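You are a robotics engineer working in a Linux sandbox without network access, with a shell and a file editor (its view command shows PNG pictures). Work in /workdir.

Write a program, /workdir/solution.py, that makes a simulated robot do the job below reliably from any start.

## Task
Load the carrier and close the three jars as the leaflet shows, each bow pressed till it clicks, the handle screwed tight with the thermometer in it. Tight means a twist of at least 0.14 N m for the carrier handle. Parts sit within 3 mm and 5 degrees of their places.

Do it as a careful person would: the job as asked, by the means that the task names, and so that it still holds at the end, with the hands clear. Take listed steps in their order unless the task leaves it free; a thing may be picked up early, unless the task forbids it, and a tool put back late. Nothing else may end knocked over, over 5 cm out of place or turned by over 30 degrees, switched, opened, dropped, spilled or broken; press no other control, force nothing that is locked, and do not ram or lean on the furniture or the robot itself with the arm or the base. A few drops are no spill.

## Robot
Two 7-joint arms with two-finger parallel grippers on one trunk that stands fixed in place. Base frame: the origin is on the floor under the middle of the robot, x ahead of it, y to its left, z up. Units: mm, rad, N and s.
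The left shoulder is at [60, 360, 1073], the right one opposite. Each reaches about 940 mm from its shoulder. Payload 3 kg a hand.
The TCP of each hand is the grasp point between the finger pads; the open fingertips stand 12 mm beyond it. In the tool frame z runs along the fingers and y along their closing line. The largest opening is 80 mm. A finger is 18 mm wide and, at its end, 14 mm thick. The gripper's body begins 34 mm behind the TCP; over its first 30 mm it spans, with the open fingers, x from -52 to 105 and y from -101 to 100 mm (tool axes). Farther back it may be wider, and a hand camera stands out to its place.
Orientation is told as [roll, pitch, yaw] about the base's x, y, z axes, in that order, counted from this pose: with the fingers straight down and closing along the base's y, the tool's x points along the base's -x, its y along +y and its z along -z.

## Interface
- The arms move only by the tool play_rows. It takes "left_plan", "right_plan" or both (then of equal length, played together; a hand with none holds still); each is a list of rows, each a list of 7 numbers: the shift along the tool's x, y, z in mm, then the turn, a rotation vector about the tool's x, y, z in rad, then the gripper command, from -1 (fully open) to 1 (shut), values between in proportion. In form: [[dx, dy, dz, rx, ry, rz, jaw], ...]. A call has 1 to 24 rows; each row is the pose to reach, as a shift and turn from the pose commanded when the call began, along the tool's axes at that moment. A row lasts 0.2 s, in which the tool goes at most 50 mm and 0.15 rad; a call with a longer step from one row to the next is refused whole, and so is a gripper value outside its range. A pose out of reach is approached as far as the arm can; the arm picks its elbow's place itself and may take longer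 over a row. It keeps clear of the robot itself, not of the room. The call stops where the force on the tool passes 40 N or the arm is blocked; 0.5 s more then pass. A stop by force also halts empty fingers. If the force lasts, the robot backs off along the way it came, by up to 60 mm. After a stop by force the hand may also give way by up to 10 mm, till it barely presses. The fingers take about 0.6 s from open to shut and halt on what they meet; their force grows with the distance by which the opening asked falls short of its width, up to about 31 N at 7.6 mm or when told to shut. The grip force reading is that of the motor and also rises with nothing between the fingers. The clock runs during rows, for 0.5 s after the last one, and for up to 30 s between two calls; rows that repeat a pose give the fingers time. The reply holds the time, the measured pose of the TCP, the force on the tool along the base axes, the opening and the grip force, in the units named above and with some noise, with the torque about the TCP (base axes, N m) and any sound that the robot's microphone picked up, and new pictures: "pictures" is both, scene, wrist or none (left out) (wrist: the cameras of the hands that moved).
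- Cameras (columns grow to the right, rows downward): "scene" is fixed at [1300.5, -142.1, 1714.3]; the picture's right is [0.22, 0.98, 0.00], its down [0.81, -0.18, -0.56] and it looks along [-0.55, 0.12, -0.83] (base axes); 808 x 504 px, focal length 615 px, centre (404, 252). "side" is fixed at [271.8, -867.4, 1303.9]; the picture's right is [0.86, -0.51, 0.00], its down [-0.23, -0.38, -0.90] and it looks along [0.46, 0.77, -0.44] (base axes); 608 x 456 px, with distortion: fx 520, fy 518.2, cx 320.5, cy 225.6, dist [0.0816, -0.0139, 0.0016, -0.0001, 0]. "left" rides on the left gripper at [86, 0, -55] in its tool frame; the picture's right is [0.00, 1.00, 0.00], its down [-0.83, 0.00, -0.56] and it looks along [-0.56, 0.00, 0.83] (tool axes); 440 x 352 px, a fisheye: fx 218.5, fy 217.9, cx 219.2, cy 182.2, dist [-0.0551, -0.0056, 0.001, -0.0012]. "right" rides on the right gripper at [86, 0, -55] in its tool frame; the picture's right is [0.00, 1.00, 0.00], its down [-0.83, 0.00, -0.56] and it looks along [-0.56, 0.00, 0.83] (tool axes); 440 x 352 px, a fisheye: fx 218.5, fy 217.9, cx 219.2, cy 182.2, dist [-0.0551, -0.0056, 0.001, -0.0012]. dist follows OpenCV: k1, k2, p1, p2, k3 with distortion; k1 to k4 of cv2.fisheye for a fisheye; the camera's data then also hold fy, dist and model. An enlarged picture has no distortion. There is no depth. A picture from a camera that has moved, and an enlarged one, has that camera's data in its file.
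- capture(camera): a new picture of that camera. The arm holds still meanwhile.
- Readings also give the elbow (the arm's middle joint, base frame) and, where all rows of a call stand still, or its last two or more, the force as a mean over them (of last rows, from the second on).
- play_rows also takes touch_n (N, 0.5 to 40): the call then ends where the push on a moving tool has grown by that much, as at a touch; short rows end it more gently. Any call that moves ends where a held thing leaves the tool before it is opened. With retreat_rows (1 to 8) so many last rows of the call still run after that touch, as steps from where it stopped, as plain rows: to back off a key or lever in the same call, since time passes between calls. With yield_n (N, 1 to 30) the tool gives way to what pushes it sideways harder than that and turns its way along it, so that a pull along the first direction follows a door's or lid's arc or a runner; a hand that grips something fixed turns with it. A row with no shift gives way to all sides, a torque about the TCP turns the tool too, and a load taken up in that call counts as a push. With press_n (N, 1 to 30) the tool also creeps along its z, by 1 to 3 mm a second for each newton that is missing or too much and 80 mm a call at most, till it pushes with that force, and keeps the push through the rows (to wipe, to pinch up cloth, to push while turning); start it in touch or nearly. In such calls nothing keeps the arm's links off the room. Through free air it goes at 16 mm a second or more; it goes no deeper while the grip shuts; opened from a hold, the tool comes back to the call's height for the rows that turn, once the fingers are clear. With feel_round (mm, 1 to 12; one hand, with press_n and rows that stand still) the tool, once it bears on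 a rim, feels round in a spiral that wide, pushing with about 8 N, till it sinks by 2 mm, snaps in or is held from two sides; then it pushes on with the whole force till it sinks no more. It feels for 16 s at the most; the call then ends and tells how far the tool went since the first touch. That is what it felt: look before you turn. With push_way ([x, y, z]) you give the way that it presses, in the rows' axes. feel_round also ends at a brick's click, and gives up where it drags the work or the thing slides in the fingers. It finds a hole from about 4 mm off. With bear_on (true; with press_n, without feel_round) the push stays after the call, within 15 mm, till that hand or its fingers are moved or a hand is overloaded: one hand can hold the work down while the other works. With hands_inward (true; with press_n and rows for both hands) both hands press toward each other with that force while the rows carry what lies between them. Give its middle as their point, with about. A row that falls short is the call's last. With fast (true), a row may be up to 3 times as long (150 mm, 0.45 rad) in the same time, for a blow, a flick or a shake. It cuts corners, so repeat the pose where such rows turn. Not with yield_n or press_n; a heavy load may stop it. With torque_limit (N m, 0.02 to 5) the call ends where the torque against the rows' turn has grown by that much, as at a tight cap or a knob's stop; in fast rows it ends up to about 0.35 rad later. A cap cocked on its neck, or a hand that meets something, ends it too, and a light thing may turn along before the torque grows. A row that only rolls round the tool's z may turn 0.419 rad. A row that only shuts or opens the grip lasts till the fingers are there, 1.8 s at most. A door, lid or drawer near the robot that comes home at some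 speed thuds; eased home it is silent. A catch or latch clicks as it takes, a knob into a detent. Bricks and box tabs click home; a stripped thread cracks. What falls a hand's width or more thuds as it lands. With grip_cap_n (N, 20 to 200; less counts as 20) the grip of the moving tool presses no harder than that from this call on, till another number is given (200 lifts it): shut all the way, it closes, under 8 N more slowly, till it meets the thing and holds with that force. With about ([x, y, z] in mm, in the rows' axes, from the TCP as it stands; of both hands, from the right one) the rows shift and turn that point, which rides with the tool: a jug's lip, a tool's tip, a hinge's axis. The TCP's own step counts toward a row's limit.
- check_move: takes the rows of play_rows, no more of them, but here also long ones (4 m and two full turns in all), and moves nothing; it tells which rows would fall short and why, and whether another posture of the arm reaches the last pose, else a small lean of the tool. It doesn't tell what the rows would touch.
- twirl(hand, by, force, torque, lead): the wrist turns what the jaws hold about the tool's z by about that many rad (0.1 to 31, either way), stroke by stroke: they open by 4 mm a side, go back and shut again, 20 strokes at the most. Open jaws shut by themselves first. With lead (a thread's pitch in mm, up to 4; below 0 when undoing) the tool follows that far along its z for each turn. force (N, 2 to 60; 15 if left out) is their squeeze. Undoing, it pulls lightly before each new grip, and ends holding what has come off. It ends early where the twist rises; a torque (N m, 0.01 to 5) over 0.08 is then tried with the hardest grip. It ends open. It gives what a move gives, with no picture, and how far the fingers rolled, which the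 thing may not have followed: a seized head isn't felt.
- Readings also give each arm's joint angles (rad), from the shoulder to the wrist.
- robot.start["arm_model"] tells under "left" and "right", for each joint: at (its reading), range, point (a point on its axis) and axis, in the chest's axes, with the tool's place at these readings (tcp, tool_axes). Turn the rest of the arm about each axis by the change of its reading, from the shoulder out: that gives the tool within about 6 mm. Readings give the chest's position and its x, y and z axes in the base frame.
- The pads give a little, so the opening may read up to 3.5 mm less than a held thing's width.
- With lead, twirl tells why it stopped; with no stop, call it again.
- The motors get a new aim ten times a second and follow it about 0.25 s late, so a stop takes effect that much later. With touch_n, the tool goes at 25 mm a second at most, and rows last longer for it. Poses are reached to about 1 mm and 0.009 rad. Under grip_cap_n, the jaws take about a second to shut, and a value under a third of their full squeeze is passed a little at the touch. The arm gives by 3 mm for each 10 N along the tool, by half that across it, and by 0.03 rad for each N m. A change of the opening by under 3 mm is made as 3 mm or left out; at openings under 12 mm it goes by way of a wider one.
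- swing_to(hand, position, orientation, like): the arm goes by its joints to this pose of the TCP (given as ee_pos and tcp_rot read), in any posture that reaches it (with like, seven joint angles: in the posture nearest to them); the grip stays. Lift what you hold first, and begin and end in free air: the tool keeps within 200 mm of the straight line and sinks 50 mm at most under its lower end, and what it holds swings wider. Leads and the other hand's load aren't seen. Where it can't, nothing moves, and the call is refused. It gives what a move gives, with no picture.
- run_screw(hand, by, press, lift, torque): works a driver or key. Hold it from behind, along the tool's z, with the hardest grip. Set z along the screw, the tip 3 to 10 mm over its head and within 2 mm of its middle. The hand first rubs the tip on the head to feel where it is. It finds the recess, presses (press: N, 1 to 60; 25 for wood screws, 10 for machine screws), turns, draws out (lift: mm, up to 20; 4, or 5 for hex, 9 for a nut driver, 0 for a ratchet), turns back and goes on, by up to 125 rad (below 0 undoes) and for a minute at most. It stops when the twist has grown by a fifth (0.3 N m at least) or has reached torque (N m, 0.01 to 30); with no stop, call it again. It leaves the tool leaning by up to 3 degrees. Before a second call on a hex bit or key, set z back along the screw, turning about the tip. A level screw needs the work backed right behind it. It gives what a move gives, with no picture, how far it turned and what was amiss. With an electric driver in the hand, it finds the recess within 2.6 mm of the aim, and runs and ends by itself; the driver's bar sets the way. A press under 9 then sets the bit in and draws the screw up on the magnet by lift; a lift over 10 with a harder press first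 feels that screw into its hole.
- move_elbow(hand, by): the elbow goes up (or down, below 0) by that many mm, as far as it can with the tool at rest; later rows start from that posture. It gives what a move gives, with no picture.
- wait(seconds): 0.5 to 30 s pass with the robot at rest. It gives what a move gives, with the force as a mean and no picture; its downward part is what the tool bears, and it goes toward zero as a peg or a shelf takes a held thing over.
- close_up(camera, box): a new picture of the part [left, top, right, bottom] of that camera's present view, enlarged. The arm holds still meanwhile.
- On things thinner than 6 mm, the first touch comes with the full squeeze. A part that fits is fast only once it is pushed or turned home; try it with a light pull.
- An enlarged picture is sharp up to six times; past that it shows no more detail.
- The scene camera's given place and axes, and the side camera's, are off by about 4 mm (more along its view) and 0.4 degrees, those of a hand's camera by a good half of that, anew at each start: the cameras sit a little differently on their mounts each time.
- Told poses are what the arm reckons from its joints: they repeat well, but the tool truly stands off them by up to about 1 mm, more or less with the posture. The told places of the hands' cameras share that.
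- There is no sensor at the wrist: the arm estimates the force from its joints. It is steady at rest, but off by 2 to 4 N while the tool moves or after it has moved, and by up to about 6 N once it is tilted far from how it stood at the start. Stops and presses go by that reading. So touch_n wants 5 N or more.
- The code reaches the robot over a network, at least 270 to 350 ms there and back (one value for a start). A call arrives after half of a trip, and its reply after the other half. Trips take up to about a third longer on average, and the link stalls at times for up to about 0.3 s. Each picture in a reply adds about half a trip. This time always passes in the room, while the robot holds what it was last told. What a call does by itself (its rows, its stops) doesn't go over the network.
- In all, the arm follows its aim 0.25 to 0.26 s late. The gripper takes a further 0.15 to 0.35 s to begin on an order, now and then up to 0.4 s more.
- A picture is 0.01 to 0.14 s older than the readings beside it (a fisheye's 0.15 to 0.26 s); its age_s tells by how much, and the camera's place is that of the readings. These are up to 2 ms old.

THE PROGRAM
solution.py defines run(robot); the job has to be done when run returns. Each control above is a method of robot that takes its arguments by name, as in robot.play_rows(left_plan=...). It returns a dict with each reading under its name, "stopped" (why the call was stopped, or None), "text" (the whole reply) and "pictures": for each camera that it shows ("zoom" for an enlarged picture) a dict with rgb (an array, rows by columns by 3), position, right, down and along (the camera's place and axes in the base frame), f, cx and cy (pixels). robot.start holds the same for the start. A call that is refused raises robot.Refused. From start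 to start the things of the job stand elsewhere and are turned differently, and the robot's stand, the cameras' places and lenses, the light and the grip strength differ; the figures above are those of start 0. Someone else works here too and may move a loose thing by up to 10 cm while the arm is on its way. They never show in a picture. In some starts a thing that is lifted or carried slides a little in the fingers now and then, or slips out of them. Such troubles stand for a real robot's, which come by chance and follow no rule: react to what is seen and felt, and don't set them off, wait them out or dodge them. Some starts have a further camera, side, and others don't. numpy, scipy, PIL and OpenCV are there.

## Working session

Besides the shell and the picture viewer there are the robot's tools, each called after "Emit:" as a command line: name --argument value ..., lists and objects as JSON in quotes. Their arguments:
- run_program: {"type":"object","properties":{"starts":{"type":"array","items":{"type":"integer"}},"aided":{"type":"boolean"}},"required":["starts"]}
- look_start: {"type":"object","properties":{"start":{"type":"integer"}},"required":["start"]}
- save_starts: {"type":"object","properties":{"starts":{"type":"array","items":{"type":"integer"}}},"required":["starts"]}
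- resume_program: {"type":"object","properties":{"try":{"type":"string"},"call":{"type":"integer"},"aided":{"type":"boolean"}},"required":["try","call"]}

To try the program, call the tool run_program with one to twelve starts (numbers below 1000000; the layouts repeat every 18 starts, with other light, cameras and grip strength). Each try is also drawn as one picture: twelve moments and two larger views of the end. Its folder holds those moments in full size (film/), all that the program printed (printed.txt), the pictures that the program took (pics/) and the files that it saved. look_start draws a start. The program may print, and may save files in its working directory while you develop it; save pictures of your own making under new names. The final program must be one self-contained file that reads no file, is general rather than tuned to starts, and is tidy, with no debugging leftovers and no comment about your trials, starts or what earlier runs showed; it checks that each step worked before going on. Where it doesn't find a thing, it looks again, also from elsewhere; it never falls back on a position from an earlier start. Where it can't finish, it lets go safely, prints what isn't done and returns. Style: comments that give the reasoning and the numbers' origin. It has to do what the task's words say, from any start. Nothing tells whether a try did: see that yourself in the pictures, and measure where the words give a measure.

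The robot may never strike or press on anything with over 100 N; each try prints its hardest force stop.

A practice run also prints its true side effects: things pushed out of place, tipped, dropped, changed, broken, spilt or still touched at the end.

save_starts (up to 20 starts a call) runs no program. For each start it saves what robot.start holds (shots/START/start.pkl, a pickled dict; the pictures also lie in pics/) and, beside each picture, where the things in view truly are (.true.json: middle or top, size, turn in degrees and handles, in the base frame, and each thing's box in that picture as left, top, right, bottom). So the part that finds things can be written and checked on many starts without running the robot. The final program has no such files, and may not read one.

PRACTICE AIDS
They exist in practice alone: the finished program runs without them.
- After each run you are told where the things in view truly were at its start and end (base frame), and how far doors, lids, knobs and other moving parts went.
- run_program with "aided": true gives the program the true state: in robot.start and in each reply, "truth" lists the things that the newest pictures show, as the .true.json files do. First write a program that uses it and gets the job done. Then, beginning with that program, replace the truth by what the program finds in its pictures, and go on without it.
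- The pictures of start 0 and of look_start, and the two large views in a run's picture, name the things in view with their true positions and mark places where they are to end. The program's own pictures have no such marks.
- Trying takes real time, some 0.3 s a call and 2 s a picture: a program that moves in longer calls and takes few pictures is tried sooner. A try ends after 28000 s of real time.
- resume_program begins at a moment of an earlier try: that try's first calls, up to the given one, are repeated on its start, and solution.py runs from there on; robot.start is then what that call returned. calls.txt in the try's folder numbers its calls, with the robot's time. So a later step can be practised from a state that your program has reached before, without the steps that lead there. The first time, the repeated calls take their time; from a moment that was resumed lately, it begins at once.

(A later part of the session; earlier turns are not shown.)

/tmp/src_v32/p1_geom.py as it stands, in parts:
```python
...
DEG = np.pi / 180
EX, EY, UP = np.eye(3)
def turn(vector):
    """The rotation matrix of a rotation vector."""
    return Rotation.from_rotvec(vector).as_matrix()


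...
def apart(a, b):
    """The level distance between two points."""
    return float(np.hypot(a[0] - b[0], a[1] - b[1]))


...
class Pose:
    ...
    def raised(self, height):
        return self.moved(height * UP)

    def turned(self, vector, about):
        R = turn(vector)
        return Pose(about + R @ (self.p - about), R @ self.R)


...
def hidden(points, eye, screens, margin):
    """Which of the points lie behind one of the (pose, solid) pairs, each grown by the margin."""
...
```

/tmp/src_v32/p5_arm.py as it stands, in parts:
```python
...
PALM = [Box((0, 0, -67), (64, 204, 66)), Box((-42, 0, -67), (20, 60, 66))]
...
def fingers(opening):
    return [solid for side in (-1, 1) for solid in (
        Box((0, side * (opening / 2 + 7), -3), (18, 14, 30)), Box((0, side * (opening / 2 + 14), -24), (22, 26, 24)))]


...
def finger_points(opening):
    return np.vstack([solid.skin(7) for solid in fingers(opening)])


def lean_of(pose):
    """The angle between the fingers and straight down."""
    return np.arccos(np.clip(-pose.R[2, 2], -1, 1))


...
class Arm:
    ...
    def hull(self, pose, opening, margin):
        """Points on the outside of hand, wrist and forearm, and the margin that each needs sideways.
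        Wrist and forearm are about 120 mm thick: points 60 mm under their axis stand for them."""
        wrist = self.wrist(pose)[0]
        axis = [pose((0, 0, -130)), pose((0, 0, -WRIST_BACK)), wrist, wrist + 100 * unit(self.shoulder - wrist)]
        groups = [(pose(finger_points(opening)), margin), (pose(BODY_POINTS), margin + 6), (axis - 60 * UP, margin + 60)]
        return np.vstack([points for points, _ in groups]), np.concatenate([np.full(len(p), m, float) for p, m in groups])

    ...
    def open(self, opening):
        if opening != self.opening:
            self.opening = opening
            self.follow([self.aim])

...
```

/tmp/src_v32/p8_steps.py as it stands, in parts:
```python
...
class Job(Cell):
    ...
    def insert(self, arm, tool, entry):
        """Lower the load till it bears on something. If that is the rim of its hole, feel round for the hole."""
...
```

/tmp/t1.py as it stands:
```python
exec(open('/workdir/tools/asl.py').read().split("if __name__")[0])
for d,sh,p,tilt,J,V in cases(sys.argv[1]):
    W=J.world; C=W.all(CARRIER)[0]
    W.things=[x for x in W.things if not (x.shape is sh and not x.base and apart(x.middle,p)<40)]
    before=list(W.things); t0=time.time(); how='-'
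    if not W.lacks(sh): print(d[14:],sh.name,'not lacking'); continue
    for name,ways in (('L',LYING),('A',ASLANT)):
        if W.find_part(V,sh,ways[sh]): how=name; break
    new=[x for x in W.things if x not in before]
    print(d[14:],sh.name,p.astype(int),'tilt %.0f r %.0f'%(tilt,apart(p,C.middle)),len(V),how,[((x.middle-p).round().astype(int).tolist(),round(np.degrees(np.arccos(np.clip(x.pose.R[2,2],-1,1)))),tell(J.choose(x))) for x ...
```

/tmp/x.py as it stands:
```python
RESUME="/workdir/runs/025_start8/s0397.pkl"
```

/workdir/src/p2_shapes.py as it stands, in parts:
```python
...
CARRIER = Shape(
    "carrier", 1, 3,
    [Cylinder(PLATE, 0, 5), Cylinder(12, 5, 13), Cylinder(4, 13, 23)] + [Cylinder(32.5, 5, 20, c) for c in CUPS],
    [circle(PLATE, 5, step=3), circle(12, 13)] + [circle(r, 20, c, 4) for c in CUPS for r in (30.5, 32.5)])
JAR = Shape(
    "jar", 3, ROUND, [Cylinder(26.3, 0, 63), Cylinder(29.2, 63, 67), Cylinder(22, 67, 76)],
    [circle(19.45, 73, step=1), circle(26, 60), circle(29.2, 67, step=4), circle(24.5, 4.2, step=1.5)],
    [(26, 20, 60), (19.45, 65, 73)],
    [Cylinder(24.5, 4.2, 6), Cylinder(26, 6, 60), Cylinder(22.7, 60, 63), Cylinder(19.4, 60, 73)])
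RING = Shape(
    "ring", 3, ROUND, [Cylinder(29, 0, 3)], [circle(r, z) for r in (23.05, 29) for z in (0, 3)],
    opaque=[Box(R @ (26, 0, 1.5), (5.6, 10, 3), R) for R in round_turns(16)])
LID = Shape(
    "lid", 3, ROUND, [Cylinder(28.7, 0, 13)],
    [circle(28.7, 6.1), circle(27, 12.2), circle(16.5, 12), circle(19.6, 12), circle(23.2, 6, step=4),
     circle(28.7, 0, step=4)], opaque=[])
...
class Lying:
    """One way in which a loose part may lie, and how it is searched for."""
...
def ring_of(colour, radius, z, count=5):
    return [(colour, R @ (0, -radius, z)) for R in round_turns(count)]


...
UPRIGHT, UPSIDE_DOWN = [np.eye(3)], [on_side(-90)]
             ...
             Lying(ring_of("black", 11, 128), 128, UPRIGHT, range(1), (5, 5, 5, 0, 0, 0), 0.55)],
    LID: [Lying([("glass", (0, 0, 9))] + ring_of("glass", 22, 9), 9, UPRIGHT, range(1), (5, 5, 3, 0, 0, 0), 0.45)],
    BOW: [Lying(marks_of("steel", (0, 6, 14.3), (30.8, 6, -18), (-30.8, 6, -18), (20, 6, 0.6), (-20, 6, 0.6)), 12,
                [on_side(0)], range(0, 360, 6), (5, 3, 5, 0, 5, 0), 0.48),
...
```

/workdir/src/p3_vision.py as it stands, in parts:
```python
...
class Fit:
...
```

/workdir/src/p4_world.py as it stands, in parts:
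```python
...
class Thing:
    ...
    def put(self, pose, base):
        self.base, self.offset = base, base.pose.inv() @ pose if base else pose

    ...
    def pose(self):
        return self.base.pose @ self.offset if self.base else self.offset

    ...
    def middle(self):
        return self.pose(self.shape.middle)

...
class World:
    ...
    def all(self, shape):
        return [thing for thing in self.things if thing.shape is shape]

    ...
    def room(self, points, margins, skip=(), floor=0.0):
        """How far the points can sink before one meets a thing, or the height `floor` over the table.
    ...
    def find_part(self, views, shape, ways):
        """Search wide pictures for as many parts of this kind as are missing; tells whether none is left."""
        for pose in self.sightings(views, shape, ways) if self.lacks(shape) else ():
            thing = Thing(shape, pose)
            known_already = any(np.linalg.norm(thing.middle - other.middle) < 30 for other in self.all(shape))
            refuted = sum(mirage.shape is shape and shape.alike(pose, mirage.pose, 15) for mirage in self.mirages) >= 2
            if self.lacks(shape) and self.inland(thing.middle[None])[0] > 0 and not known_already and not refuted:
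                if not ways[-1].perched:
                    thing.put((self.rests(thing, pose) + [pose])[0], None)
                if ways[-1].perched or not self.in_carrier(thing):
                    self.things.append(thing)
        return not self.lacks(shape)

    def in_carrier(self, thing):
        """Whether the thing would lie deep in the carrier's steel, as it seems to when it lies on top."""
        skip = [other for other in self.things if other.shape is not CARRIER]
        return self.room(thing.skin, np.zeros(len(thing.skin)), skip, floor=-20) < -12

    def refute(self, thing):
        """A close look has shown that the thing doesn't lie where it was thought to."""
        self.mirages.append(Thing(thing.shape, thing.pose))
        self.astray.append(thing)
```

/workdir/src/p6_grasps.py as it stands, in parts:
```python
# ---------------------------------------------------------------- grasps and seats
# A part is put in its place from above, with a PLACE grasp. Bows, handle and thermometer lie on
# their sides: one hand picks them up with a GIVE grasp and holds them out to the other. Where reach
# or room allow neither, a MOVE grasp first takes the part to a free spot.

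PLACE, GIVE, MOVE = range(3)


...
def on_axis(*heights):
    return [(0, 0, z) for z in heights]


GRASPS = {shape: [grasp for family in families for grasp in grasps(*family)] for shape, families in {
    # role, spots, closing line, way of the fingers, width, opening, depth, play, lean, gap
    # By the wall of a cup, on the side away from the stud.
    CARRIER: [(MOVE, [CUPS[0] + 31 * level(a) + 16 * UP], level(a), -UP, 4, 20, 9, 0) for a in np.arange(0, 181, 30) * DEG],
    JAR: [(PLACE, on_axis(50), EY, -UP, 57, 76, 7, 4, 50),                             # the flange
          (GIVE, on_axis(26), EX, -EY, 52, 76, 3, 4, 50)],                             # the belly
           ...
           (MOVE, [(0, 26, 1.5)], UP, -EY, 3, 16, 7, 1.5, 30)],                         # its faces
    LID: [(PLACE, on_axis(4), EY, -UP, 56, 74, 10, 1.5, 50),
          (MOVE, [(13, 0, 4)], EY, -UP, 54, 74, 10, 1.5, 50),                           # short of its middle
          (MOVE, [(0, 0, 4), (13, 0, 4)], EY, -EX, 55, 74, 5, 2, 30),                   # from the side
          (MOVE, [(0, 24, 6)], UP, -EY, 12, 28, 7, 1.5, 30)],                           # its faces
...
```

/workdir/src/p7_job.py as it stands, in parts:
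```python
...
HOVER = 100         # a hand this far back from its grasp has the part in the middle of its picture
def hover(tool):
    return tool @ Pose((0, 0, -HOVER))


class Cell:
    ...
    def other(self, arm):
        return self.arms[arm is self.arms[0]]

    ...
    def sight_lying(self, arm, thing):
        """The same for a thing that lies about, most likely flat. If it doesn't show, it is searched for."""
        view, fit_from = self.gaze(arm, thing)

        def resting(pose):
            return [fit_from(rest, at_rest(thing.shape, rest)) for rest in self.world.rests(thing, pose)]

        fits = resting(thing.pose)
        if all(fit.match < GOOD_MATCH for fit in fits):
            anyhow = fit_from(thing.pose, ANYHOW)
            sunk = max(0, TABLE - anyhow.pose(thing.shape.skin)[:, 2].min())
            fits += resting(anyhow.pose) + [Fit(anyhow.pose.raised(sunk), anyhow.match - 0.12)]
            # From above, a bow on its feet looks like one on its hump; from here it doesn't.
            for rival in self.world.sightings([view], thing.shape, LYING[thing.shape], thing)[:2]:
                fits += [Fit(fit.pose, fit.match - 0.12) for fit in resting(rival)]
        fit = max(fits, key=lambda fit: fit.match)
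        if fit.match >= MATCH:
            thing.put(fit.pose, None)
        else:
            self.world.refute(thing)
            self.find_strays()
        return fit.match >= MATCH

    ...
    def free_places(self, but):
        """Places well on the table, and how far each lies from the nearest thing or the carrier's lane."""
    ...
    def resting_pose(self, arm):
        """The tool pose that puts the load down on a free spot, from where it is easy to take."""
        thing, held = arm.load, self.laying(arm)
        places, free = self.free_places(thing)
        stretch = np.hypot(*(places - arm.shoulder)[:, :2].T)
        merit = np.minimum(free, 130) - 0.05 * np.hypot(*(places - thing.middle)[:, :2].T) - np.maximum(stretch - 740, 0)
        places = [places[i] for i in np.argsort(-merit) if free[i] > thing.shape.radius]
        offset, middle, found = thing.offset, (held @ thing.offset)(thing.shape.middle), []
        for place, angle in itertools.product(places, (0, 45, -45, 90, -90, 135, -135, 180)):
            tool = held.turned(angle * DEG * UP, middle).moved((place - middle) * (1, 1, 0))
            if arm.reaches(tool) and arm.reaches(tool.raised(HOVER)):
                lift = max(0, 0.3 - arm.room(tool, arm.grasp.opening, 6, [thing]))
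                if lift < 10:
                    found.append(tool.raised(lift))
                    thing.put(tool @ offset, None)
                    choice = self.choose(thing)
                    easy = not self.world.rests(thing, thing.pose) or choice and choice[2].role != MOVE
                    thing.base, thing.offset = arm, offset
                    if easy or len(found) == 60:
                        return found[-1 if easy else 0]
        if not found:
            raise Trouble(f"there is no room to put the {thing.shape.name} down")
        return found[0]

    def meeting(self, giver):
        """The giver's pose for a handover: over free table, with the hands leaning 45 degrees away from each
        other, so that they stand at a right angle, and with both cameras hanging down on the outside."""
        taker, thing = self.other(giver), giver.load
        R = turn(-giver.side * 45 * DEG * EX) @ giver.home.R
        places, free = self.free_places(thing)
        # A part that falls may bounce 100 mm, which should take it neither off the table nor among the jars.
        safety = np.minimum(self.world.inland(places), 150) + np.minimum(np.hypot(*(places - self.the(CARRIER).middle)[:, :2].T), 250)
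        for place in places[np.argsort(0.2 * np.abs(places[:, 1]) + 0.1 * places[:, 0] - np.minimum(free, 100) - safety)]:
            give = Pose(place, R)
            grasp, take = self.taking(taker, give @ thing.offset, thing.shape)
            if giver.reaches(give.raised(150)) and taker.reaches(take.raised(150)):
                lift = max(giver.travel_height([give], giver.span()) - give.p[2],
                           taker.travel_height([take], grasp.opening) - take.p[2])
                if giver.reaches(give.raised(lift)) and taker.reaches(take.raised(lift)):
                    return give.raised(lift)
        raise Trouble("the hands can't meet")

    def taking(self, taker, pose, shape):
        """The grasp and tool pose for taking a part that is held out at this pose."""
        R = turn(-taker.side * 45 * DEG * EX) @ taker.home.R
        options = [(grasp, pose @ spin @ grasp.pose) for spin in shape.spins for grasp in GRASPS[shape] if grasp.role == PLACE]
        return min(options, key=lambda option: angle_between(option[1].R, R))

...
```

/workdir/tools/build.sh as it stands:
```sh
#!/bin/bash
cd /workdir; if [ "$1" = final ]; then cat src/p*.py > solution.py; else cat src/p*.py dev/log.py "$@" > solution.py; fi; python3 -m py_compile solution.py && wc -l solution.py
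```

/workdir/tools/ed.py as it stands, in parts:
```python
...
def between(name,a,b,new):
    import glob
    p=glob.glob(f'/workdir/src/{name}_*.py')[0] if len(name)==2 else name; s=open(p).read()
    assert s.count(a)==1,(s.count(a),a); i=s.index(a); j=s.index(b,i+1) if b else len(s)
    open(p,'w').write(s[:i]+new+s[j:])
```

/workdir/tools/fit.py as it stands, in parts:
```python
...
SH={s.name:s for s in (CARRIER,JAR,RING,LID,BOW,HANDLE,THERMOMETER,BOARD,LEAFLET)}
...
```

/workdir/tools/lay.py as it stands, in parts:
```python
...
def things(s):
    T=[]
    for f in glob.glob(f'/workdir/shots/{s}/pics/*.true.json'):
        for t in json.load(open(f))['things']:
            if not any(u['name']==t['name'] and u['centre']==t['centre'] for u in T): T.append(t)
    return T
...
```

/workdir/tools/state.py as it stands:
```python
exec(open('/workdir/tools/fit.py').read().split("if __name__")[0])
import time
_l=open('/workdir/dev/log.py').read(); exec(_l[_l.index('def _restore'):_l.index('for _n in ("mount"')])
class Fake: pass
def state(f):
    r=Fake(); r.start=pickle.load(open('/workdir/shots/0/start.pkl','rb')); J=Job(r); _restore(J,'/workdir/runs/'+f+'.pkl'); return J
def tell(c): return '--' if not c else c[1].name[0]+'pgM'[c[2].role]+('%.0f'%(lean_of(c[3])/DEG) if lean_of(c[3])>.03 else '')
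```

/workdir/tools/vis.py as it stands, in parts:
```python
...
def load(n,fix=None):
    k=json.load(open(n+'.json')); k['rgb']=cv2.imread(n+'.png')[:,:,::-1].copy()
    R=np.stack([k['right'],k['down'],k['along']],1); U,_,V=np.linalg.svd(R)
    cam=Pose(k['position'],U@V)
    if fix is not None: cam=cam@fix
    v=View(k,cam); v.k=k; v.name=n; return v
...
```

View /tmp/m.png

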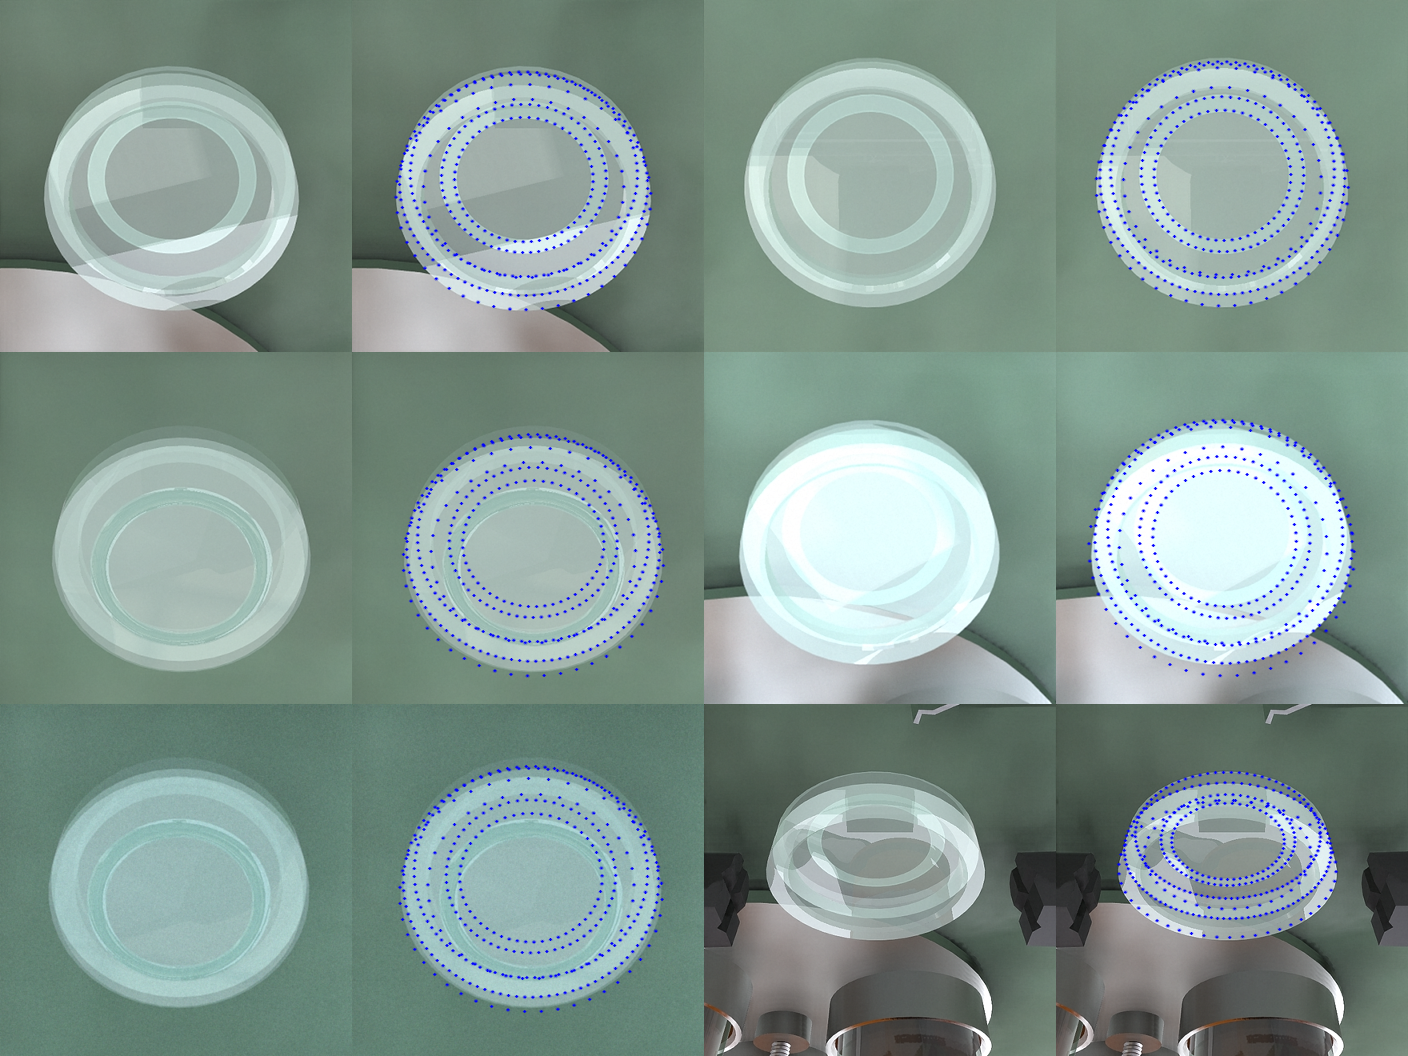

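```bash
cd /workdir && grep -v "^    c" runs/033_start1/log.txt | sed -n '/v57+11/,$p' | cut -c1-150 | head -12; grep -v "^    c" runs/033_start5/log.txt | sed -n '/v76+11/,$p' | cut -c1-150 | grep -v "^find_part\|  things\|^recover" | head -44;  grep -n "c3[0-9][0-9] " runs/033_start7/log.txt | head -0; ls runs/033_start7/s03*.pkl
```

```text
TRUTH ring [761.0, -65.0, 752.0] tilt=22 r=94 v57+11 err=[-1.0, 1.0, 2.0] tilt=0
pick ring@[760.0, -64.0, 754.0]
visit ring@[760.0, -64.0, 754.0]
  v068 ring loose=[4.0, 4.0, 4.0, 6.0, 6.0, 0.0] m=0.98/1.0 at=[760.0, -64.1, 752.9] d=[-0.4, 0.1, -1.2] rot=[-0.1, 22.2, 0.0] 1.0s
make_room ring@[760.0, -64.0, 753.0] 
TROUBLE in make_room after c233: there is no way to take the ring
recover 
pick ring@[760.0, -64.0, 753.0]
visit ring@[760.0, -64.0, 753.0]
  v069 ring loose=[4.0, 4.0, 4.0, 6.0, 6.0, 0.0] m=0.97/1.0 at=[759.8, -64.1, 753.1] d=[-0.3, 0.0, 0.3] rot=[0.3, 0.3, -0.1] 0.9s
make_room ring@[760.0, -64.0, 753.0] 
TROUBLE in make_room after c235: there is no way to take the ring
TRUTH lid [657.0, 146.0, 756.0] tilt=21 r=131 v76+11 err=[-2.0, -1.0, 11.0] tilt=25
pick lid@[884.0, 291.0, 747.0],lid@[642.0, 121.0, 753.0],lid@[655.0, 145.0, 767.0]
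  v087 lid loose=[4.0, 4.0, 4.0, 6.0, 6.0, 0.0] m=0.61/1.0 at=[655.4, 146.4, 759.1] d=[0.5, 1.9, -7.9] rot=[-4.8, 1.0, -0.4] 1.0s
  v088 lid loose=[2.0, 2.0, 0.5, 0.0, 0.0, 0.0] m=0.34/1.0 at=[656.3, 147.6, 759.3] d=[0.8, 1.1, -1.1] rot=[-0.0, 0.0, -0.0] 0.1s
TROUBLE in pick after c297: the lid isn't between the fingers
lose lid@[655.0, 146.0, 760.0]
TRUTH lid [657.0, 146.0, 756.0] tilt=21 r=131 v89+19 MISS
pick lid@[884.0, 291.0, 747.0],lid@[642.0, 121.0, 753.0]
  v108 lid loose=[4.0, 4.0, 0.5, 0.0, 0.0, 0.0] m=0.41/1.0 at=[640.1, 116.5, 752.9] d=[-1.5, -4.9, 0.0] rot=[-0.0, -0.0, 0.0] 0.1s
  v108 lid loose=[4.0, 4.0, 0.5, 0.0, 0.0, 0.0] m=0.48/1.0 at=[641.1, 115.7, 747.3] d=[-0.6, -5.7, 0.3] rot=[-0.0, -0.0, 0.0] 0.1s
  v108 lid loose=[4.0, 4.0, 4.0, 6.0, 6.0, 0.0] m=0.70/1.0 at=[640.1, 116.4, 751.2] d=[-1.6, -5.0, -1.7] rot=[-5.2, -2.2, -0.0] 0.9s
  v108 lid loose=[4.0, 4.0, 0.5, 0.0, 0.0, 0.0] m=0.39/1.0 at=[640.3, 116.5, 752.9] d=[0.2, 0.1, -0.0] rot=[-0.0, 0.0, 0.0] 0.1s
  v108 lid loose=[4.0, 4.0, 0.5, 0.0, 0.0, 0.0] m=0.47/1.0 at=[641.1, 115.6, 747.3] d=[1.0, -0.8, 0.3] rot=[-0.0, -0.0, 0.0] 0.1s
TROUBLE in pick after c346: the left hand met something over the lid
pick lid@[884.0, 291.0, 747.0],lid@[640.0, 116.0, 751.0]
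  v109 lid loose=[4.0, 4.0, 0.5, 0.0, 0.0, 0.0] m=0.82/1.0 at=[883.5, 291.2, 747.3] d=[-0.5, 0.6, 0.3] rot=[-0.0, 0.0, 0.0] 0.2s
  v110 lid loose=[2.0, 2.0, 0.5, 0.0, 0.0, 0.0] m=0.63/1.0 at=[883.7, 291.4, 747.4] d=[0.2, 0.3, 0.1] rot=[-0.0, 0.0, -0.0] 0.1s
  GOT lid@[884.0, 291.0, 747.0] left role=2 spot=[13.0, 0.0, 4.0] lean=10 w=55.0 in tool [1.8, 0.0, 10.9]
put_aside left
pick lid@[780.0, 239.0, 747.0],lid@[640.0, 116.0, 751.0]
  v111 lid loose=[4.0, 4.0, 0.5, 0.0, 0.0, 0.0] m=0.89/1.0 at=[779.6, 237.2, 747.2] d=[-0.3, -1.9, 0.2] rot=[-0.0, 0.0, 0.0] 0.2s
  v112 lid loose=[2.0, 2.0, 0.5, 0.0, 0.0, 0.0] m=0.74/1.0 at=[779.6, 237.6, 747.6] d=[-0.0, 0.4, 0.4] rot=[-0.0, 0.0, -0.0] 0.1s
  GOT lid@[779.0, 237.0, 748.0] left role=0 spot=[0.0, 0.0, 4.0] lean=0 w=56.0 in tool [0.4, 0.0, 10.1]
put_on left lid
  v113 carrier loose=[3.0, 3.0, 0.7, 0.0, 0.0, 2.0] m=0.95/1.0 at=[688.9, 18.4, 752.3] d=[-1.5, -0.7, -0.6] rot=[-0.0, 0.0, 0.2] 0.2s
sight_held left lid@[638.0, 1.0, 849.0]
  v114 lid loose=[2.0, 1.0, 2.0, 1.5, 2.5, 0.0] m=0.63/1.0 at=[636.9, -0.3, 849.6] d=[-0.8, -1.4, 0.3] rot=[0.6, -0.1, 0.0] 0.2s
  v114 lid loose=[5.0, 2.5, 5.0, 3.8, 6.2, 0.0] m=0.63/1.0 at=[636.9, -0.4, 849.6] d=[-0.8, -1.4, 0.3] rot=[0.7, -0.2, 0.0] 0.8s
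insert left  
check left lid@[636.0, 0.0, 823.0] 
  v115 lid loose=[1.5, 1.5, 1.0, 1.0, 1.0, 0.0] m=0.79/1.0 at=[636.8, -0.3, 822.5] d=[0.8, -0.4, 0.2] rot=[0.1, -0.1, -0.0] 0.2s
  v116 carrier loose=[3.0, 3.0, 0.7, 0.0, 0.0, 2.0] m=0.95/1.0 at=[689.2, 18.5, 752.2] d=[0.3, 0.1, -0.1] rot=[-0.0, 0.0, -0.1] 0.2s
pick lid@[640.0, 116.0, 751.0]
  v117 lid loose=[4.0, 4.0, 0.5, 0.0, 0.0, 0.0] m=0.35/1.0 at=[640.5, 114.4, 752.2] d=[0.5, -2.0, 0.0] rot=[-0.0, -0.0, 0.0] 0.1s
  v117 lid loose=[4.0, 4.0, 0.5, 0.0, 0.0, 0.0] m=0.32/1.0 at=[644.2, 106.9, 747.4] d=[4.2, -9.6, 0.4] rot=[-0.0, -0.0, -0.0] 0.1s
  v117 lid loose=[4.0, 4.0, 4.0, 6.0, 6.0, 0.0] m=0.60/1.0 at=[639.9, 115.3, 751.1] d=[-0.2, -1.1, -0.0] rot=[-0.3, -0.2, 0.0] 1.0s
  v117 lid loose=[4.0, 4.0, 0.5, 0.0, 0.0, 0.0] m=0.35/1.0 at=[640.6, 114.2, 752.2] d=[0.8, -1.1, 0.0] rot=[-0.0, -0.0, 0.0] 0.1s
  v117 lid loose=[4.0, 4.0, 0.5, 0.0, 0.0, 0.0] m=0.34/1.0 at=[640.7, 113.8, 747.2] d=[0.9, -1.5, 0.2] rot=[-0.0, 0.0, 0.0] 0.1s
TROUBLE in pick after c384: the left hand met something over the lid
pick lid@[640.0, 115.0, 751.0]
  v118 lid loose=[4.0, 4.0, 0.5, 0.0, 0.0, 0.0] m=0.36/1.0 at=[640.5, 114.2, 752.1] d=[0.6, -1.1, -0.1] rot=[0.0, 0.0, 0.0] 0.1s
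  v118 lid loose=[4.0, 4.0, 0.5, 0.0, 0.0, 0.0] m=0.39/1.0 at=[640.1, 114.3, 747.1] d=[0.3, -1.0, 0.0] rot=[-0.0, -0.0, -0.0] 0.1s
  v118 lid loose=[4.0, 4.0, 4.0, 6.0, 6.0, 0.0] m=0.74/1.0 at=[638.5, 114.9, 750.7] d=[-1.4, -0.4, -0.4] rot=[-0.0, -0.2, 0.0] 1.0s
  v118 lid loose=[4.0, 4.0, 0.5, 0.0, 0.0, 0.0] m=0.36/1.0 at=[638.4, 114.9, 752.3] d=[-0.1, 0.0, 0.1] rot=[-0.0, -0.0, -0.0] 0.1s
runs/033_start7/s0312.pkl
runs/033_start7/s0325.pkl
runs/033_start7/s0331.pkl
runs/033_start7/s0338.pkl
runs/033_start7/s0340.pkl
runs/033_start7/s0344.pkl
runs/033_start7/s0350.pkl
runs/033_start7/s0353.pkl
runs/033_start7/s0360.pkl
runs/033_start7/s0362.pkl
runs/033_start7/s0389.pkl
```

```bash
cd /workdir && ls runs/033_start1/s023*.pkl; cat > /tmp/t3.py <<'E'
exec(open('/workdir/tools/state.py').read())
J=state(sys.argv[1]); sh=SH[sys.argv[2]]; W=J.world; C=W.all(CARRIER)[0]
thing=min((t for t in W.all(sh) if not t.base),key=lambda t:apart(t.middle,C.middle))
print(thing.middle.round(1),thing.pose.R[:,2].round(2),C.middle.round(),[(t.shape.name,t.middle.round().tolist()) for t in W.things if apart(t.middle,thing.middle)<170 and t is not thing])
out=[]; wire=thing.pose(sh.wire)
for (si,spin),(gi,g) in itertools.product(enumerate(sh.spins),enumerate(GRASPS[sh])):
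    tool=thing.pose@spin@g.pose
    if lean_of(tool)<55*DEG:
        for arm in J.arms:
            if all(map(arm.reaches,(tool,tool.raised(HOVER),hover(tool)))):
                selfhit=hidden(wire,tool.p-1e4*UP,[(tool,s) for s in fingers(g.opening)+PALM],1).any()
                P,M=arm.hull(tool,g.opening,2); nf=len(finger_points(g.opening))
                out.append((round(g.gap-arm.room(tool,g.opening,2,[thing])-g.play,1),'fing %.1f'%(g.gap-W.room(P[:nf],M[:nf],[thing])),'self' if selfhit else '',arm.name,g.role,'lean %.0f'%(lean_of(tool)/DEG),(thing.pose@spin)(g.spot).round().tolist(),tool.R[:,1].round(2).tolist()))
print(len(out))
for o in sorted(out)[:12]: print(o)
E
python3 /tmp/t3.py 033_start1/s0235 ring; ls runs/033_start2/s035*.pkl;  python3 /tmp/t3.py 033_start2/s0356 ring; RAW=1 python3 tools/fit.py 4 033_start1/v068 033_start2/v089
```

```text
runs/033_start1/s0230.pkl
runs/033_start1/s0233.pkl
runs/033_start1/s0235.pkl
runs/033_start1/s0237.pkl
runs/033_start1/s0239.pkl
[759.8 -64.1 753.1] [ 0.38 -0.    0.92] [689.  -5. 752.] [('carrier', [689.0, -5.0, 752.0]), ('ring', [705.0, -58.0, 814.0]), ('ring', [634.0, 8.0, 814.0]), ('jar', [705.0, -58.0, 784.0]), ('jar', [727.0, 36.0, 784.0]), ('jar', [634.0, 8.0, 784.0])]
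354
(np.float64(17.5), 'fing 6.4', '', 'right', 2, 'lean 11', [772.0, -87.0, 748.0], [-0.46, 0.87, 0.19])
(np.float64(17.5), 'fing 6.4', '', 'right', 2, 'lean 11', [772.0, -87.0, 748.0], [0.46, -0.87, -0.19])
(np.float64(17.7), 'fing 4.7', '', 'right', 2, 'lean 16', [777.0, -83.0, 746.0], [-0.65, 0.71, 0.27])
(np.float64(19.6), 'fing -6.8', '', 'right', 2, 'lean 11', [748.0, -42.0, 758.0], [-0.46, 0.87, 0.19])
(np.float64(19.6), 'fing 5.9', '', 'right', 2, 'lean 27', [781.0, -77.0, 744.0], [-0.8, 0.5, 0.33])
(np.float64(19.7), 'fing -6.5', '', 'right', 2, 'lean 6', [754.0, -39.0, 756.0], [-0.24, 0.97, 0.1])
(np.float64(19.7), 'fing -6.7', '', 'right', 2, 'lean 6', [754.0, -89.0, 756.0], [0.24, 0.97, -0.09])
(np.float64(20.2), 'fing 2.2', '', 'right', 2, 'lean 6', [766.0, -89.0, 750.0], [-0.24, 0.97, 0.1])
(np.float64(20.7), 'fing -2.5', '', 'right', 2, 'lean 3', [760.0, -90.0, 753.0], [-0.0, -1.0, -0.0])
(np.float64(20.7), 'fing -2.5', '', 'right', 2, 'lean 3', [760.0, -90.0, 753.0], [0.0, 1.0, 0.0])
(np.float64(20.9), 'fing -6.8', '', 'right', 2, 'lean 11', [748.0, -87.0, 758.0], [0.46, 0.87, -0.19])
(np.float64(20.9), 'fing 2.2', '', 'right', 2, 'lean 6', [766.0, -89.0, 750.0], [0.24, -0.97, -0.1])
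runs/033_start2/s0354.pkl
runs/033_start2/s0359.pklTraceback (most recent call last):
  File "/tmp/t3.py", line 2, in <module>
    J=state(sys.argv[1]); sh=SH[sys.argv[2]]; W=J.world; C=W.all(CARRIER)[0]
  File "<string>", line 6, in state
  File "<string>", line 2, in _restore
FileNotFoundError: [Errno 2] No such file or directory: '/workdir/runs/033_start2/s0356.pkl'
```

View /tmp/m.png

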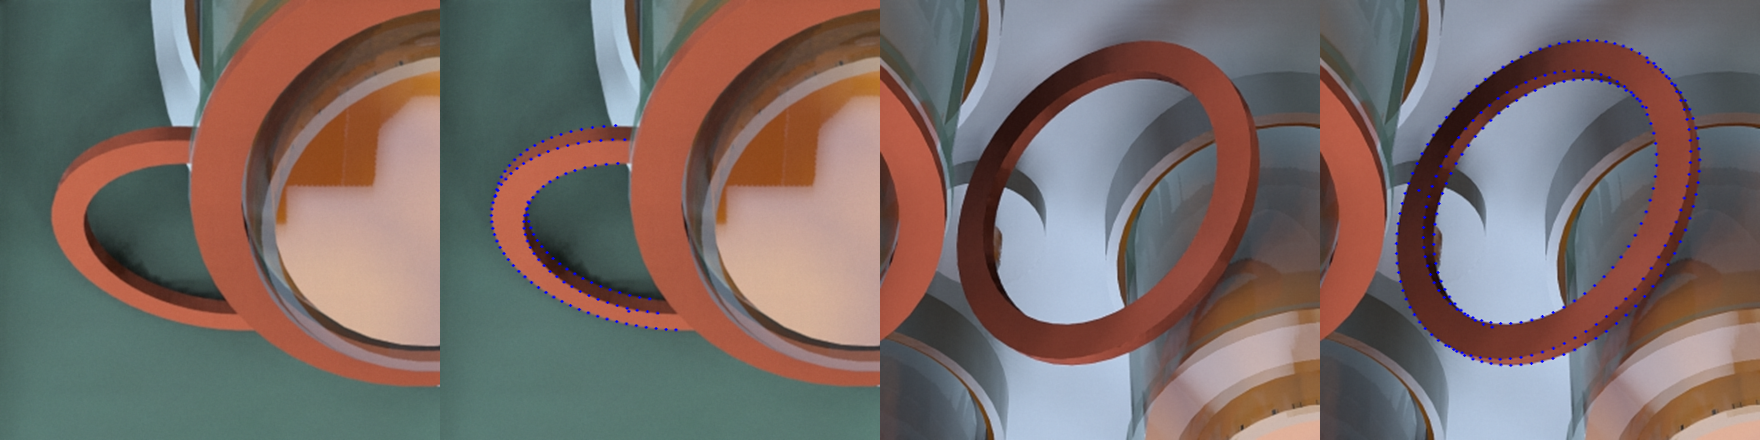

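```bash
cd /workdir && cat tools/slips.py; python3 tools/slips.py 2>&1 | tail -40 | cut -c1-200
```

```text
import glob,re,os,sys
for d in sorted(glob.glob('/workdir/runs/'+(sys.argv[1] if len(sys.argv)>1 else '')+'*')):
    if not os.path.exists(d+'/log.txt'): continue
    L=open(d+'/log.txt').read().split('\n'); got=None
    for i,l in enumerate(L):
        if 'GOT' in l: got=i
        if l.startswith('TROUBLE') and 'slipped' in l and got and not any(x.startswith('DROP') for x in L[got:i]):
            cs=[x for x in L[got:i] if re.match(r'    c\d+',x)]; c=cs[-2] if len(cs)>1 else cs[-1]
            nxt=next((x for x in L[i:] if 'GOT' in x),'')
            f=lambda s,p: (re.search(p,s) or [0,'?'])[1].replace('.0','').replace(' ','')
            print(d[14:],f(L[got],r'GOT (\w+@\[.*?\])'),f(l,r'in (\w+)'),'calls',len(cs)-1,'rows',f(c,r' [lr] (\d+)'),'stop',f(c,r'stopped in row (\d+)'),f(c,r'p=(\[.*?\])'),'->',f(nxt,r'GOT (\w+@\[.*?\])'))
019_start2 ring@[807,-271,759] put_on calls 1 rows 14 stop 11 [725.6,-134,850.1] -> ring@[776,-170,742]
019_start3 jar@[951,319,779] put_aside calls 1 rows 4 stop 4 [950.7,319.3,886.2] -> ?
025_start11 bow@[607,426,746] hand_over calls 2 rows 13 stop 13 [719.1,199.6,877.9] -> bow@[732,176,746]
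025_start11 bow@[600,222,746] hand_over calls 1 rows 18 stop 6 [604.2,227.7,876.8] -> bow@[596,253,746]
025_start14 bow@[584,391,746] put_on calls 14 rows 13 stop ? [583.3,-126.7,888.9] -> ?
025_start16 handle@[621,-562,755] screw calls 27 rows 20 stop 4 [681.3,-19.9,866] -> ?
025_start8 bow@[612,404,746] hand_over calls 1 rows 20 stop 6 [605.1,405.5,878.3] -> bow@[528,419,746]
025_start8 bow@[825,385,746] hand_over calls 1 rows 18 stop 4 [826.2,393.5,842.1] -> bow@[700,520,746]
030_start19 lid@[611,43,748] put_aside calls 1 rows 4 stop 4 [611,43.4,832.1] -> lid@[611,50,748]
030_start19 bow@[779,479,747] hand_over calls 1 rows 20 stop 7 [785.4,477.8,877.7] -> ?
030_start21 jar@[701,561,778] put_on calls 1 rows 20 stop 6 [694.9,511.4,846.9] -> jar@[698,559,778]
030_start21 jar@[761,580,778] put_on calls 1 rows 20 stop 6 [755.1,522.4,846.8] -> ?
031_start2 jar@[602,480,779] put_on calls 1 rows 20 stop 7 [607.1,385.7,846.3] -> jar@[601,-580,779]
031_start2 jar@[604,-612,778] put_on calls 1 rows 20 stop 5 [605.7,-574.4,845.6] -> jar@[605,-609,779]
031_start2 ring@[717,-273,759] put_on calls 1 rows 12 stop 9 [644.4,-181.1,849.7] -> ring@[680,-214,752]
031_start2 bow@[776,339,746] hand_over calls 1 rows 20 stop 16 [724.6,268.6,877.1] -> bow@[677,371,746]
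031_start3 handle@[841,-387,760] hand_over calls 1 rows 20 stop 10 [824,-327.1,911.4] -> handle@[846,-367,759]
031_start7 jar@[821,457,778] put_on calls 1 rows 20 stop 8 [775.6,350.6,846.1] -> jar@[749,327,769]
032_start2 ring@[710,-139,747] put_aside calls 1 rows 4 stop 2 [686.8,-152,762.5] -> ring@[717,-149,742]
033_start2 ring@[676,-190,751] put_on calls 1 rows 16 stop 16 [612.9,-110.2,854.3] -> ring@[807,-271,759]
033_start2 ring@[601,-561,742] put_on calls 2 rows 7 stop 6 [627.6,-81.8,852.6] -> lid@[659,325,748]
033_start2 lid@[678,53,758] put_aside calls 1 rows 4 stop 4 [689,63.4,841.8] -> lid@[679,54,757]
033_start3 jar@[581,14,779] put_aside calls 2 rows 20 stop 9 [612.4,159.9,846.2] -> jar@[668,136,769]
033_start7 jar@[821,457,779] put_on calls 1 rows 20 stop 10 [761.9,319.7,845.6] -> jar@[847,344,769]
```

```bash
cd /workdir && python3 - <<'E'
import sys; sys.path.insert(0,'tools'); from ed import *
sub('p2','''    LID: [Lying([("glass", (0, 0, 9))] + ring_of("glass", 22, 9), 9, UPRIGHT, range(1), (5, 5, 3, 0, 0, 0), 0.45)],
''','''    LID: [Lying([("glass", (0, 0, 6.5))] + ring_of("glass", 22, 6.5), 6.5, rests, range(1), (5, 5, 3, 0, 0, 0), 0.45)
          for rests in (UPRIGHT, UPSIDE_DOWN)],
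''')
sub('p6','''    LID: [(PLACE, on_axis(4), EY, -UP, 56, 74, 10, 1.5, 50),
''','''    LID: [(PLACE, on_axis(4), EY, -UP, 56, 74, 10, 1.5, 50),
          (GIVE, on_axis(4), EY, UP, 56, 74, 7, 3, 50),                                 # upside down
''','''# sides: one hand picks them up with a GIVE grasp and holds them out to the other. Where reach
# or room allow neither, a MOVE grasp first takes the part to a free spot.''','''# sides, and so may a jar after a fall, or a lid on its top: one hand picks them up with a GIVE grasp and
# holds them out to the other. Where reach or room allow neither, a MOVE grasp first takes the part to a free spot.''')
sub('p4','''                if not ways[-1].perched:
                    thing.put((self.rests(thing, pose) + [pose])[0], None)
                if ways[-1].perched or not self.in_carrier(thing):
                    self.things.append(thing)
''','''                if not ways[-1].perched:
                    thing.put((self.rests(thing, pose) + [pose])[0], None)
                if self.can_lie(thing):
                    self.things.append(thing)
''')
between('p4','    def in_carrier(','    def refute','''    def can_lie(self, thing):
        """A part that lies on the carrier may look like one deep in its steel, and all sorts of
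        round things look like a ring or lid on edge, which stands only where it has a jar to lean on."""
        others = [other for other in self.things if other.shape is not CARRIER]
        sunk = self.room(thing.skin, np.zeros(len(thing.skin)), others, floor=-20) < -12
        on_edge = thing.shape in (RING, LID) and abs(thing.pose.R[2, 2]) < np.cos(40 * DEG)
        return not sunk and not (on_edge and all(apart(jar.middle, thing.middle) > 70 for jar in self.all(JAR)))

''')
sub('p7','''            # From above, a bow on its feet''','''            if thing.shape is LID:      # glass looks much the same either way up
                fits += [Fit(fit.pose, fit.match - 0.04) for fit in resting(thing.pose.turned(np.pi * EX, thing.middle))]
            # From above, a bow on its feet''')
between('p7','    def meeting(','        places, free = self.free_places(thing)\n        # A part','''    def facing(self, arm, shape):
        """A hand's orientation at a handover. The hands lean away from each other, with their cameras
        hanging down on the outside: they stand at a right angle, but face to face to turn a lid over."""
        return turn(-arm.side * (90 if shape is LID else 45) * DEG * EX) @ arm.home.R

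    def meeting(self, giver):
        """The giver's pose for a handover over free table."""
        taker, thing = self.other(giver), giver.load
        R = self.facing(giver, thing.shape)
''')
sub('p7','''        R = turn(-taker.side * 45 * DEG * EX) @ taker.home.R
        options''','''        R = self.facing(taker, shape)
        if shape is LID:        # the fingers of the two hands go crosswise
            R = R @ turn(-taker.side * 90 * DEG * UP)
        options''')
E
grep -n "GIVE, on_axis(4), EY, UP" src/p6_grasps.py; timeout 500 python3 /tmp/t1.py '033_start[047]' 2>&1 | grep lid | cut -c1-170; python3 - <<'E'
exec(open('/workdir/tools/state.py').read())
d=pickle.load(open('/workdir/runs/033_start7/s0344.pkl','rb')); print([(a[3],a[4]) for a in d['arms']],d['astray'],[(n,b,o[0].round()) for n,b,o in d['things'] if n=='lid'])
E
```

```text
033_start0 lid [748  42 749] tilt 174 r 111 1 L [([1, 1, 3], 180, '--')] 0s
033_start4 lid [708 173 746] tilt 0 r 164 1 L [([-1, 0, 1], 0, 'lp')] 0s
033_start4 lid [726  93 751] tilt 10 r 91 1 L [([0, 0, 1], 0, 'lM30')] 2s
033_start4 lid [757  80 751] tilt 171 r 98 1 L [([-1, 0, 1], 0, 'lM10')] 1s
033_start7 lid [707  97 751] tilt 0 r 83 11 A [([1, 2, 6], 6, 'lM22')] 29s
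033_start7 lid [751 117 746] tilt 180 r 121 1 L [([0, 0, 6], 180, '--')] 0s
033_start7 lid [734  77 763] tilt 8 r 79 11 A [([4, 1, 7], 10, 'lp18')] 29s
033_start7 lid [620 241 746] tilt 180 r 232 11 L [([1, 0, 1], 180, '--')] 2s
[(None, ('lid', 5)), (None, ('ring', 8))] [] [('lid', None, array([716., 407., 741.])), ('lid', 0, array([ 0., 56., 75.])), ('lid', None, array([751., 117., 746.]))]Traceback (most recent call last):
  File "<stdin>", line 6, in <module>
  File "/workdir/tools/ed.py", line 5, in sub
    assert s.count(a)==1,(s.count(a),a)
           ^^^^^^^^^^^^^
AssertionError: (0, '# sides: one hand picks them up with a GIVE grasp and holds them out to the other. Where reach\n# or room allow neither, a MOVE grasp first takes the part to a free spot.')
```

```bash
cd /workdir && python3 - <<'E'
import sys; sys.path.insert(0,'tools'); from ed import *
sub('p6','''    LID: [(PLACE, on_axis(4), EY, -UP, 56, 74, 10, 1.5, 50),
''','''    LID: [(PLACE, on_axis(4), EY, -UP, 56, 74, 10, 1.5, 50),
          (GIVE, on_axis(4), EY, UP, 56, 74, 7, 3, 50),                                 # upside down
''')
between('p6','# A part is put in its place from above','\nPLACE, GIVE','''# A part is put in its place from above, with a PLACE grasp. Bows, handle and thermometer lie on
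# their sides, and after a fall a jar may too, or a lid on its top: one hand picks them up with a GIVE
# grasp and holds them out to the other. Where reach or room allow neither, a MOVE grasp first takes
# the part to a free spot.
''')
sub('p4','''                if not ways[-1].perched:
                    thing.put((self.rests(thing, pose) + [pose])[0], None)
                if ways[-1].perched or not self.in_carrier(thing):
                    self.things.append(thing)
''','''                if not ways[-1].perched:
                    thing.put((self.rests(thing, pose) + [pose])[0], None)
                if self.can_lie(thing):
                    self.things.append(thing)
''')
between('p4','    def in_carrier(','    def refute','''    def can_lie(self, thing):
        """A part that lies on the carrier may look like one deep in its steel, and all sorts of
        round things look like a ring or lid on edge, which stands only where it has a jar to lean on."""
        others = [other for other in self.things if other.shape is not CARRIER]
        sunk = self.room(thing.skin, np.zeros(len(thing.skin)), others, floor=-20) < -12
        on_edge = thing.shape in (RING, LID) and abs(thing.pose.R[2, 2]) < np.cos(40 * DEG)
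        return not sunk and not (on_edge and all(apart(jar.middle, thing.middle) > 70 for jar in self.all(JAR)))

''')
sub('p7','''            # From above, a bow on its feet''','''            if thing.shape is LID:      # glass looks much the same either way up
                fits += [Fit(fit.pose, fit.match - 0.04) for fit in resting(thing.pose.turned(np.pi * EX, thing.middle))]
            # From above, a bow on its feet''')
between('p7','    def meeting(','        places, free = self.free_places(thing)\n        # A part','''    def facing(self, arm, shape):
        """A hand's orientation at a handover. The hands lean away from each other, with their cameras
        hanging down on the outside: they stand at a right angle, but face to face to turn a lid over."""
        return turn(-arm.side * (90 if shape is LID else 45) * DEG * EX) @ arm.home.R

    def meeting(self, giver):
        """The giver's pose for a handover over free table."""
        taker, thing = self.other(giver), giver.load
        R = self.facing(giver, thing.shape)
''')
sub('p7','''        R = turn(-taker.side * 45 * DEG * EX) @ taker.home.R
        options''','''        R = self.facing(taker, shape)
        if shape is LID:        # the fingers of the two hands go crosswise
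            R = R @ turn(-taker.side * 90 * DEG * UP)
        options''')
E
timeout 500 python3 /tmp/t1.py '033_start[047]' 2>&1 | grep lid | cut -c1-170; echo 'RESUME="/workdir/runs/033_start7/s0344.pkl"; UNTIL=9' > /tmp/x.py; tools/build.sh /tmp/x.py
```

```text
033_start0 lid [748  42 749] tilt 174 r 111 1 L [([1, 1, 3], 180, 'lM20')] 1s
033_start4 lid [708 173 746] tilt 0 r 164 1 L [([-1, 0, 1], 0, 'lp')] 0s
033_start4 lid [726  93 751] tilt 10 r 91 1 L [([0, 0, 1], 0, 'lM30')] 2s
033_start4 lid [757  80 751] tilt 171 r 98 1 L [([-1, 0, 1], 0, 'lM10')] 1s
033_start7 lid [707  97 751] tilt 0 r 83 11 A [([1, 2, 6], 6, 'lM22')] 28s
033_start7 lid [751 117 746] tilt 180 r 121 1 L [([0, 0, 6], 180, 'lg')] 0s
033_start7 lid [734  77 763] tilt 8 r 79 11 A [([4, 1, 7], 10, 'lp18')] 26s
033_start7 lid [620 241 746] tilt 180 r 232 11 L [([1, 0, 1], 180, 'lg')] 2s
1874 solution.py
```

Emit:
resume_program --try "033_start7" --call 344

```text
start 7: the program ran to its end; ended at 846 s after 55 calls; force stops 0; side effects: none; picture: runs/034_start7/film.png
truly, at the start (base frame, mm): jar carrier middle [781.0, 24.0, 751.0], turned -87.0 degrees; small jar of apricots middle [605.0, 203.0, 778.0], turned 12.0 degrees; rubber ring middle [679.0, -162.0, 758.0], turned -96.0 degrees; glass lid middle [594.0, 445.0, 746.0], turned 87.0 degrees; small jar of apricots middle [624.0, 6.0, 778.0], turned -62.0 degrees; rubber ring middle [769.0, -171.0, 758.0], turned -96.0 degrees; glass lid middle [623.0, 307.0, 746.0], turned -72.0 degrees; small jar of apricots middle [820.0, 458.0, 778.0], turned 97.0 degrees; rubber ring middle [858.0, -180.0, 758.0], turned -96.0 degrees; glass lid middle [715.0, 407.0, 746.0], turned -14.0 degrees; dial thermometer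 middle [568.0, -184.0, 761.0], turned -59.0 degrees; spring bow middle [784.0, 197.0, 746.0], turned 102.0 degrees; spring bow middle [788.0, 310.0, 746.0], turned -10.0 degrees; spring bow middle [877.0, 231.0, 746.0], turned -62.0 degrees; carrier handle middle [782.0, -358.0, 758.0], turned -145.0 degrees; draining board middle [763.0, -226.0, 765.0], turned -96.0 degrees
truly, at the end (base frame, mm): jar carrier middle [681.0, 19.0, 751.0], turned -89.0 degrees; small jar of apricots middle [654.0, -31.0, 783.0], turned 88.0 degrees; rubber ring middle [654.0, -30.0, 813.0], turned -92.0 degrees; glass lid middle [654.0, -30.0, 821.0], turned 88.0 degrees; small jar of apricots middle [737.0, 20.0, 783.0], turned 1.0 degrees; rubber ring middle [737.0, 20.0, 813.0], turned -92.0 degrees; glass lid middle [737.0, 19.0, 821.0], turned 65.0 degrees; small jar of apricots middle [653.0, 66.0, 783.0], turned 16.0 degrees; rubber ring middle [653.0, 67.0, 813.0], turned -65.0 degrees; glass lid middle [653.0, 67.0, 821.0], turned 3.0 degrees; dial thermometer middle [568.0, -184.0, 761.0], turned -59.0 degrees; spring bow middle [784.0, 197.0, 746.0], turned 102.0 degrees; spring bow middle [788.0, 310.0, 746.0], turned -10.0 degrees; spring bow middle [877.0, 231.0, 746.0], turned -62.0 degrees; carrier handle middle [782.0, -359.0, 758.0], turned -145.0 degrees; draining board middle [764.0, -227.0, 765.0], turned -96.0 degrees
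not done: bow, bow, bow, handle, thermometer
```

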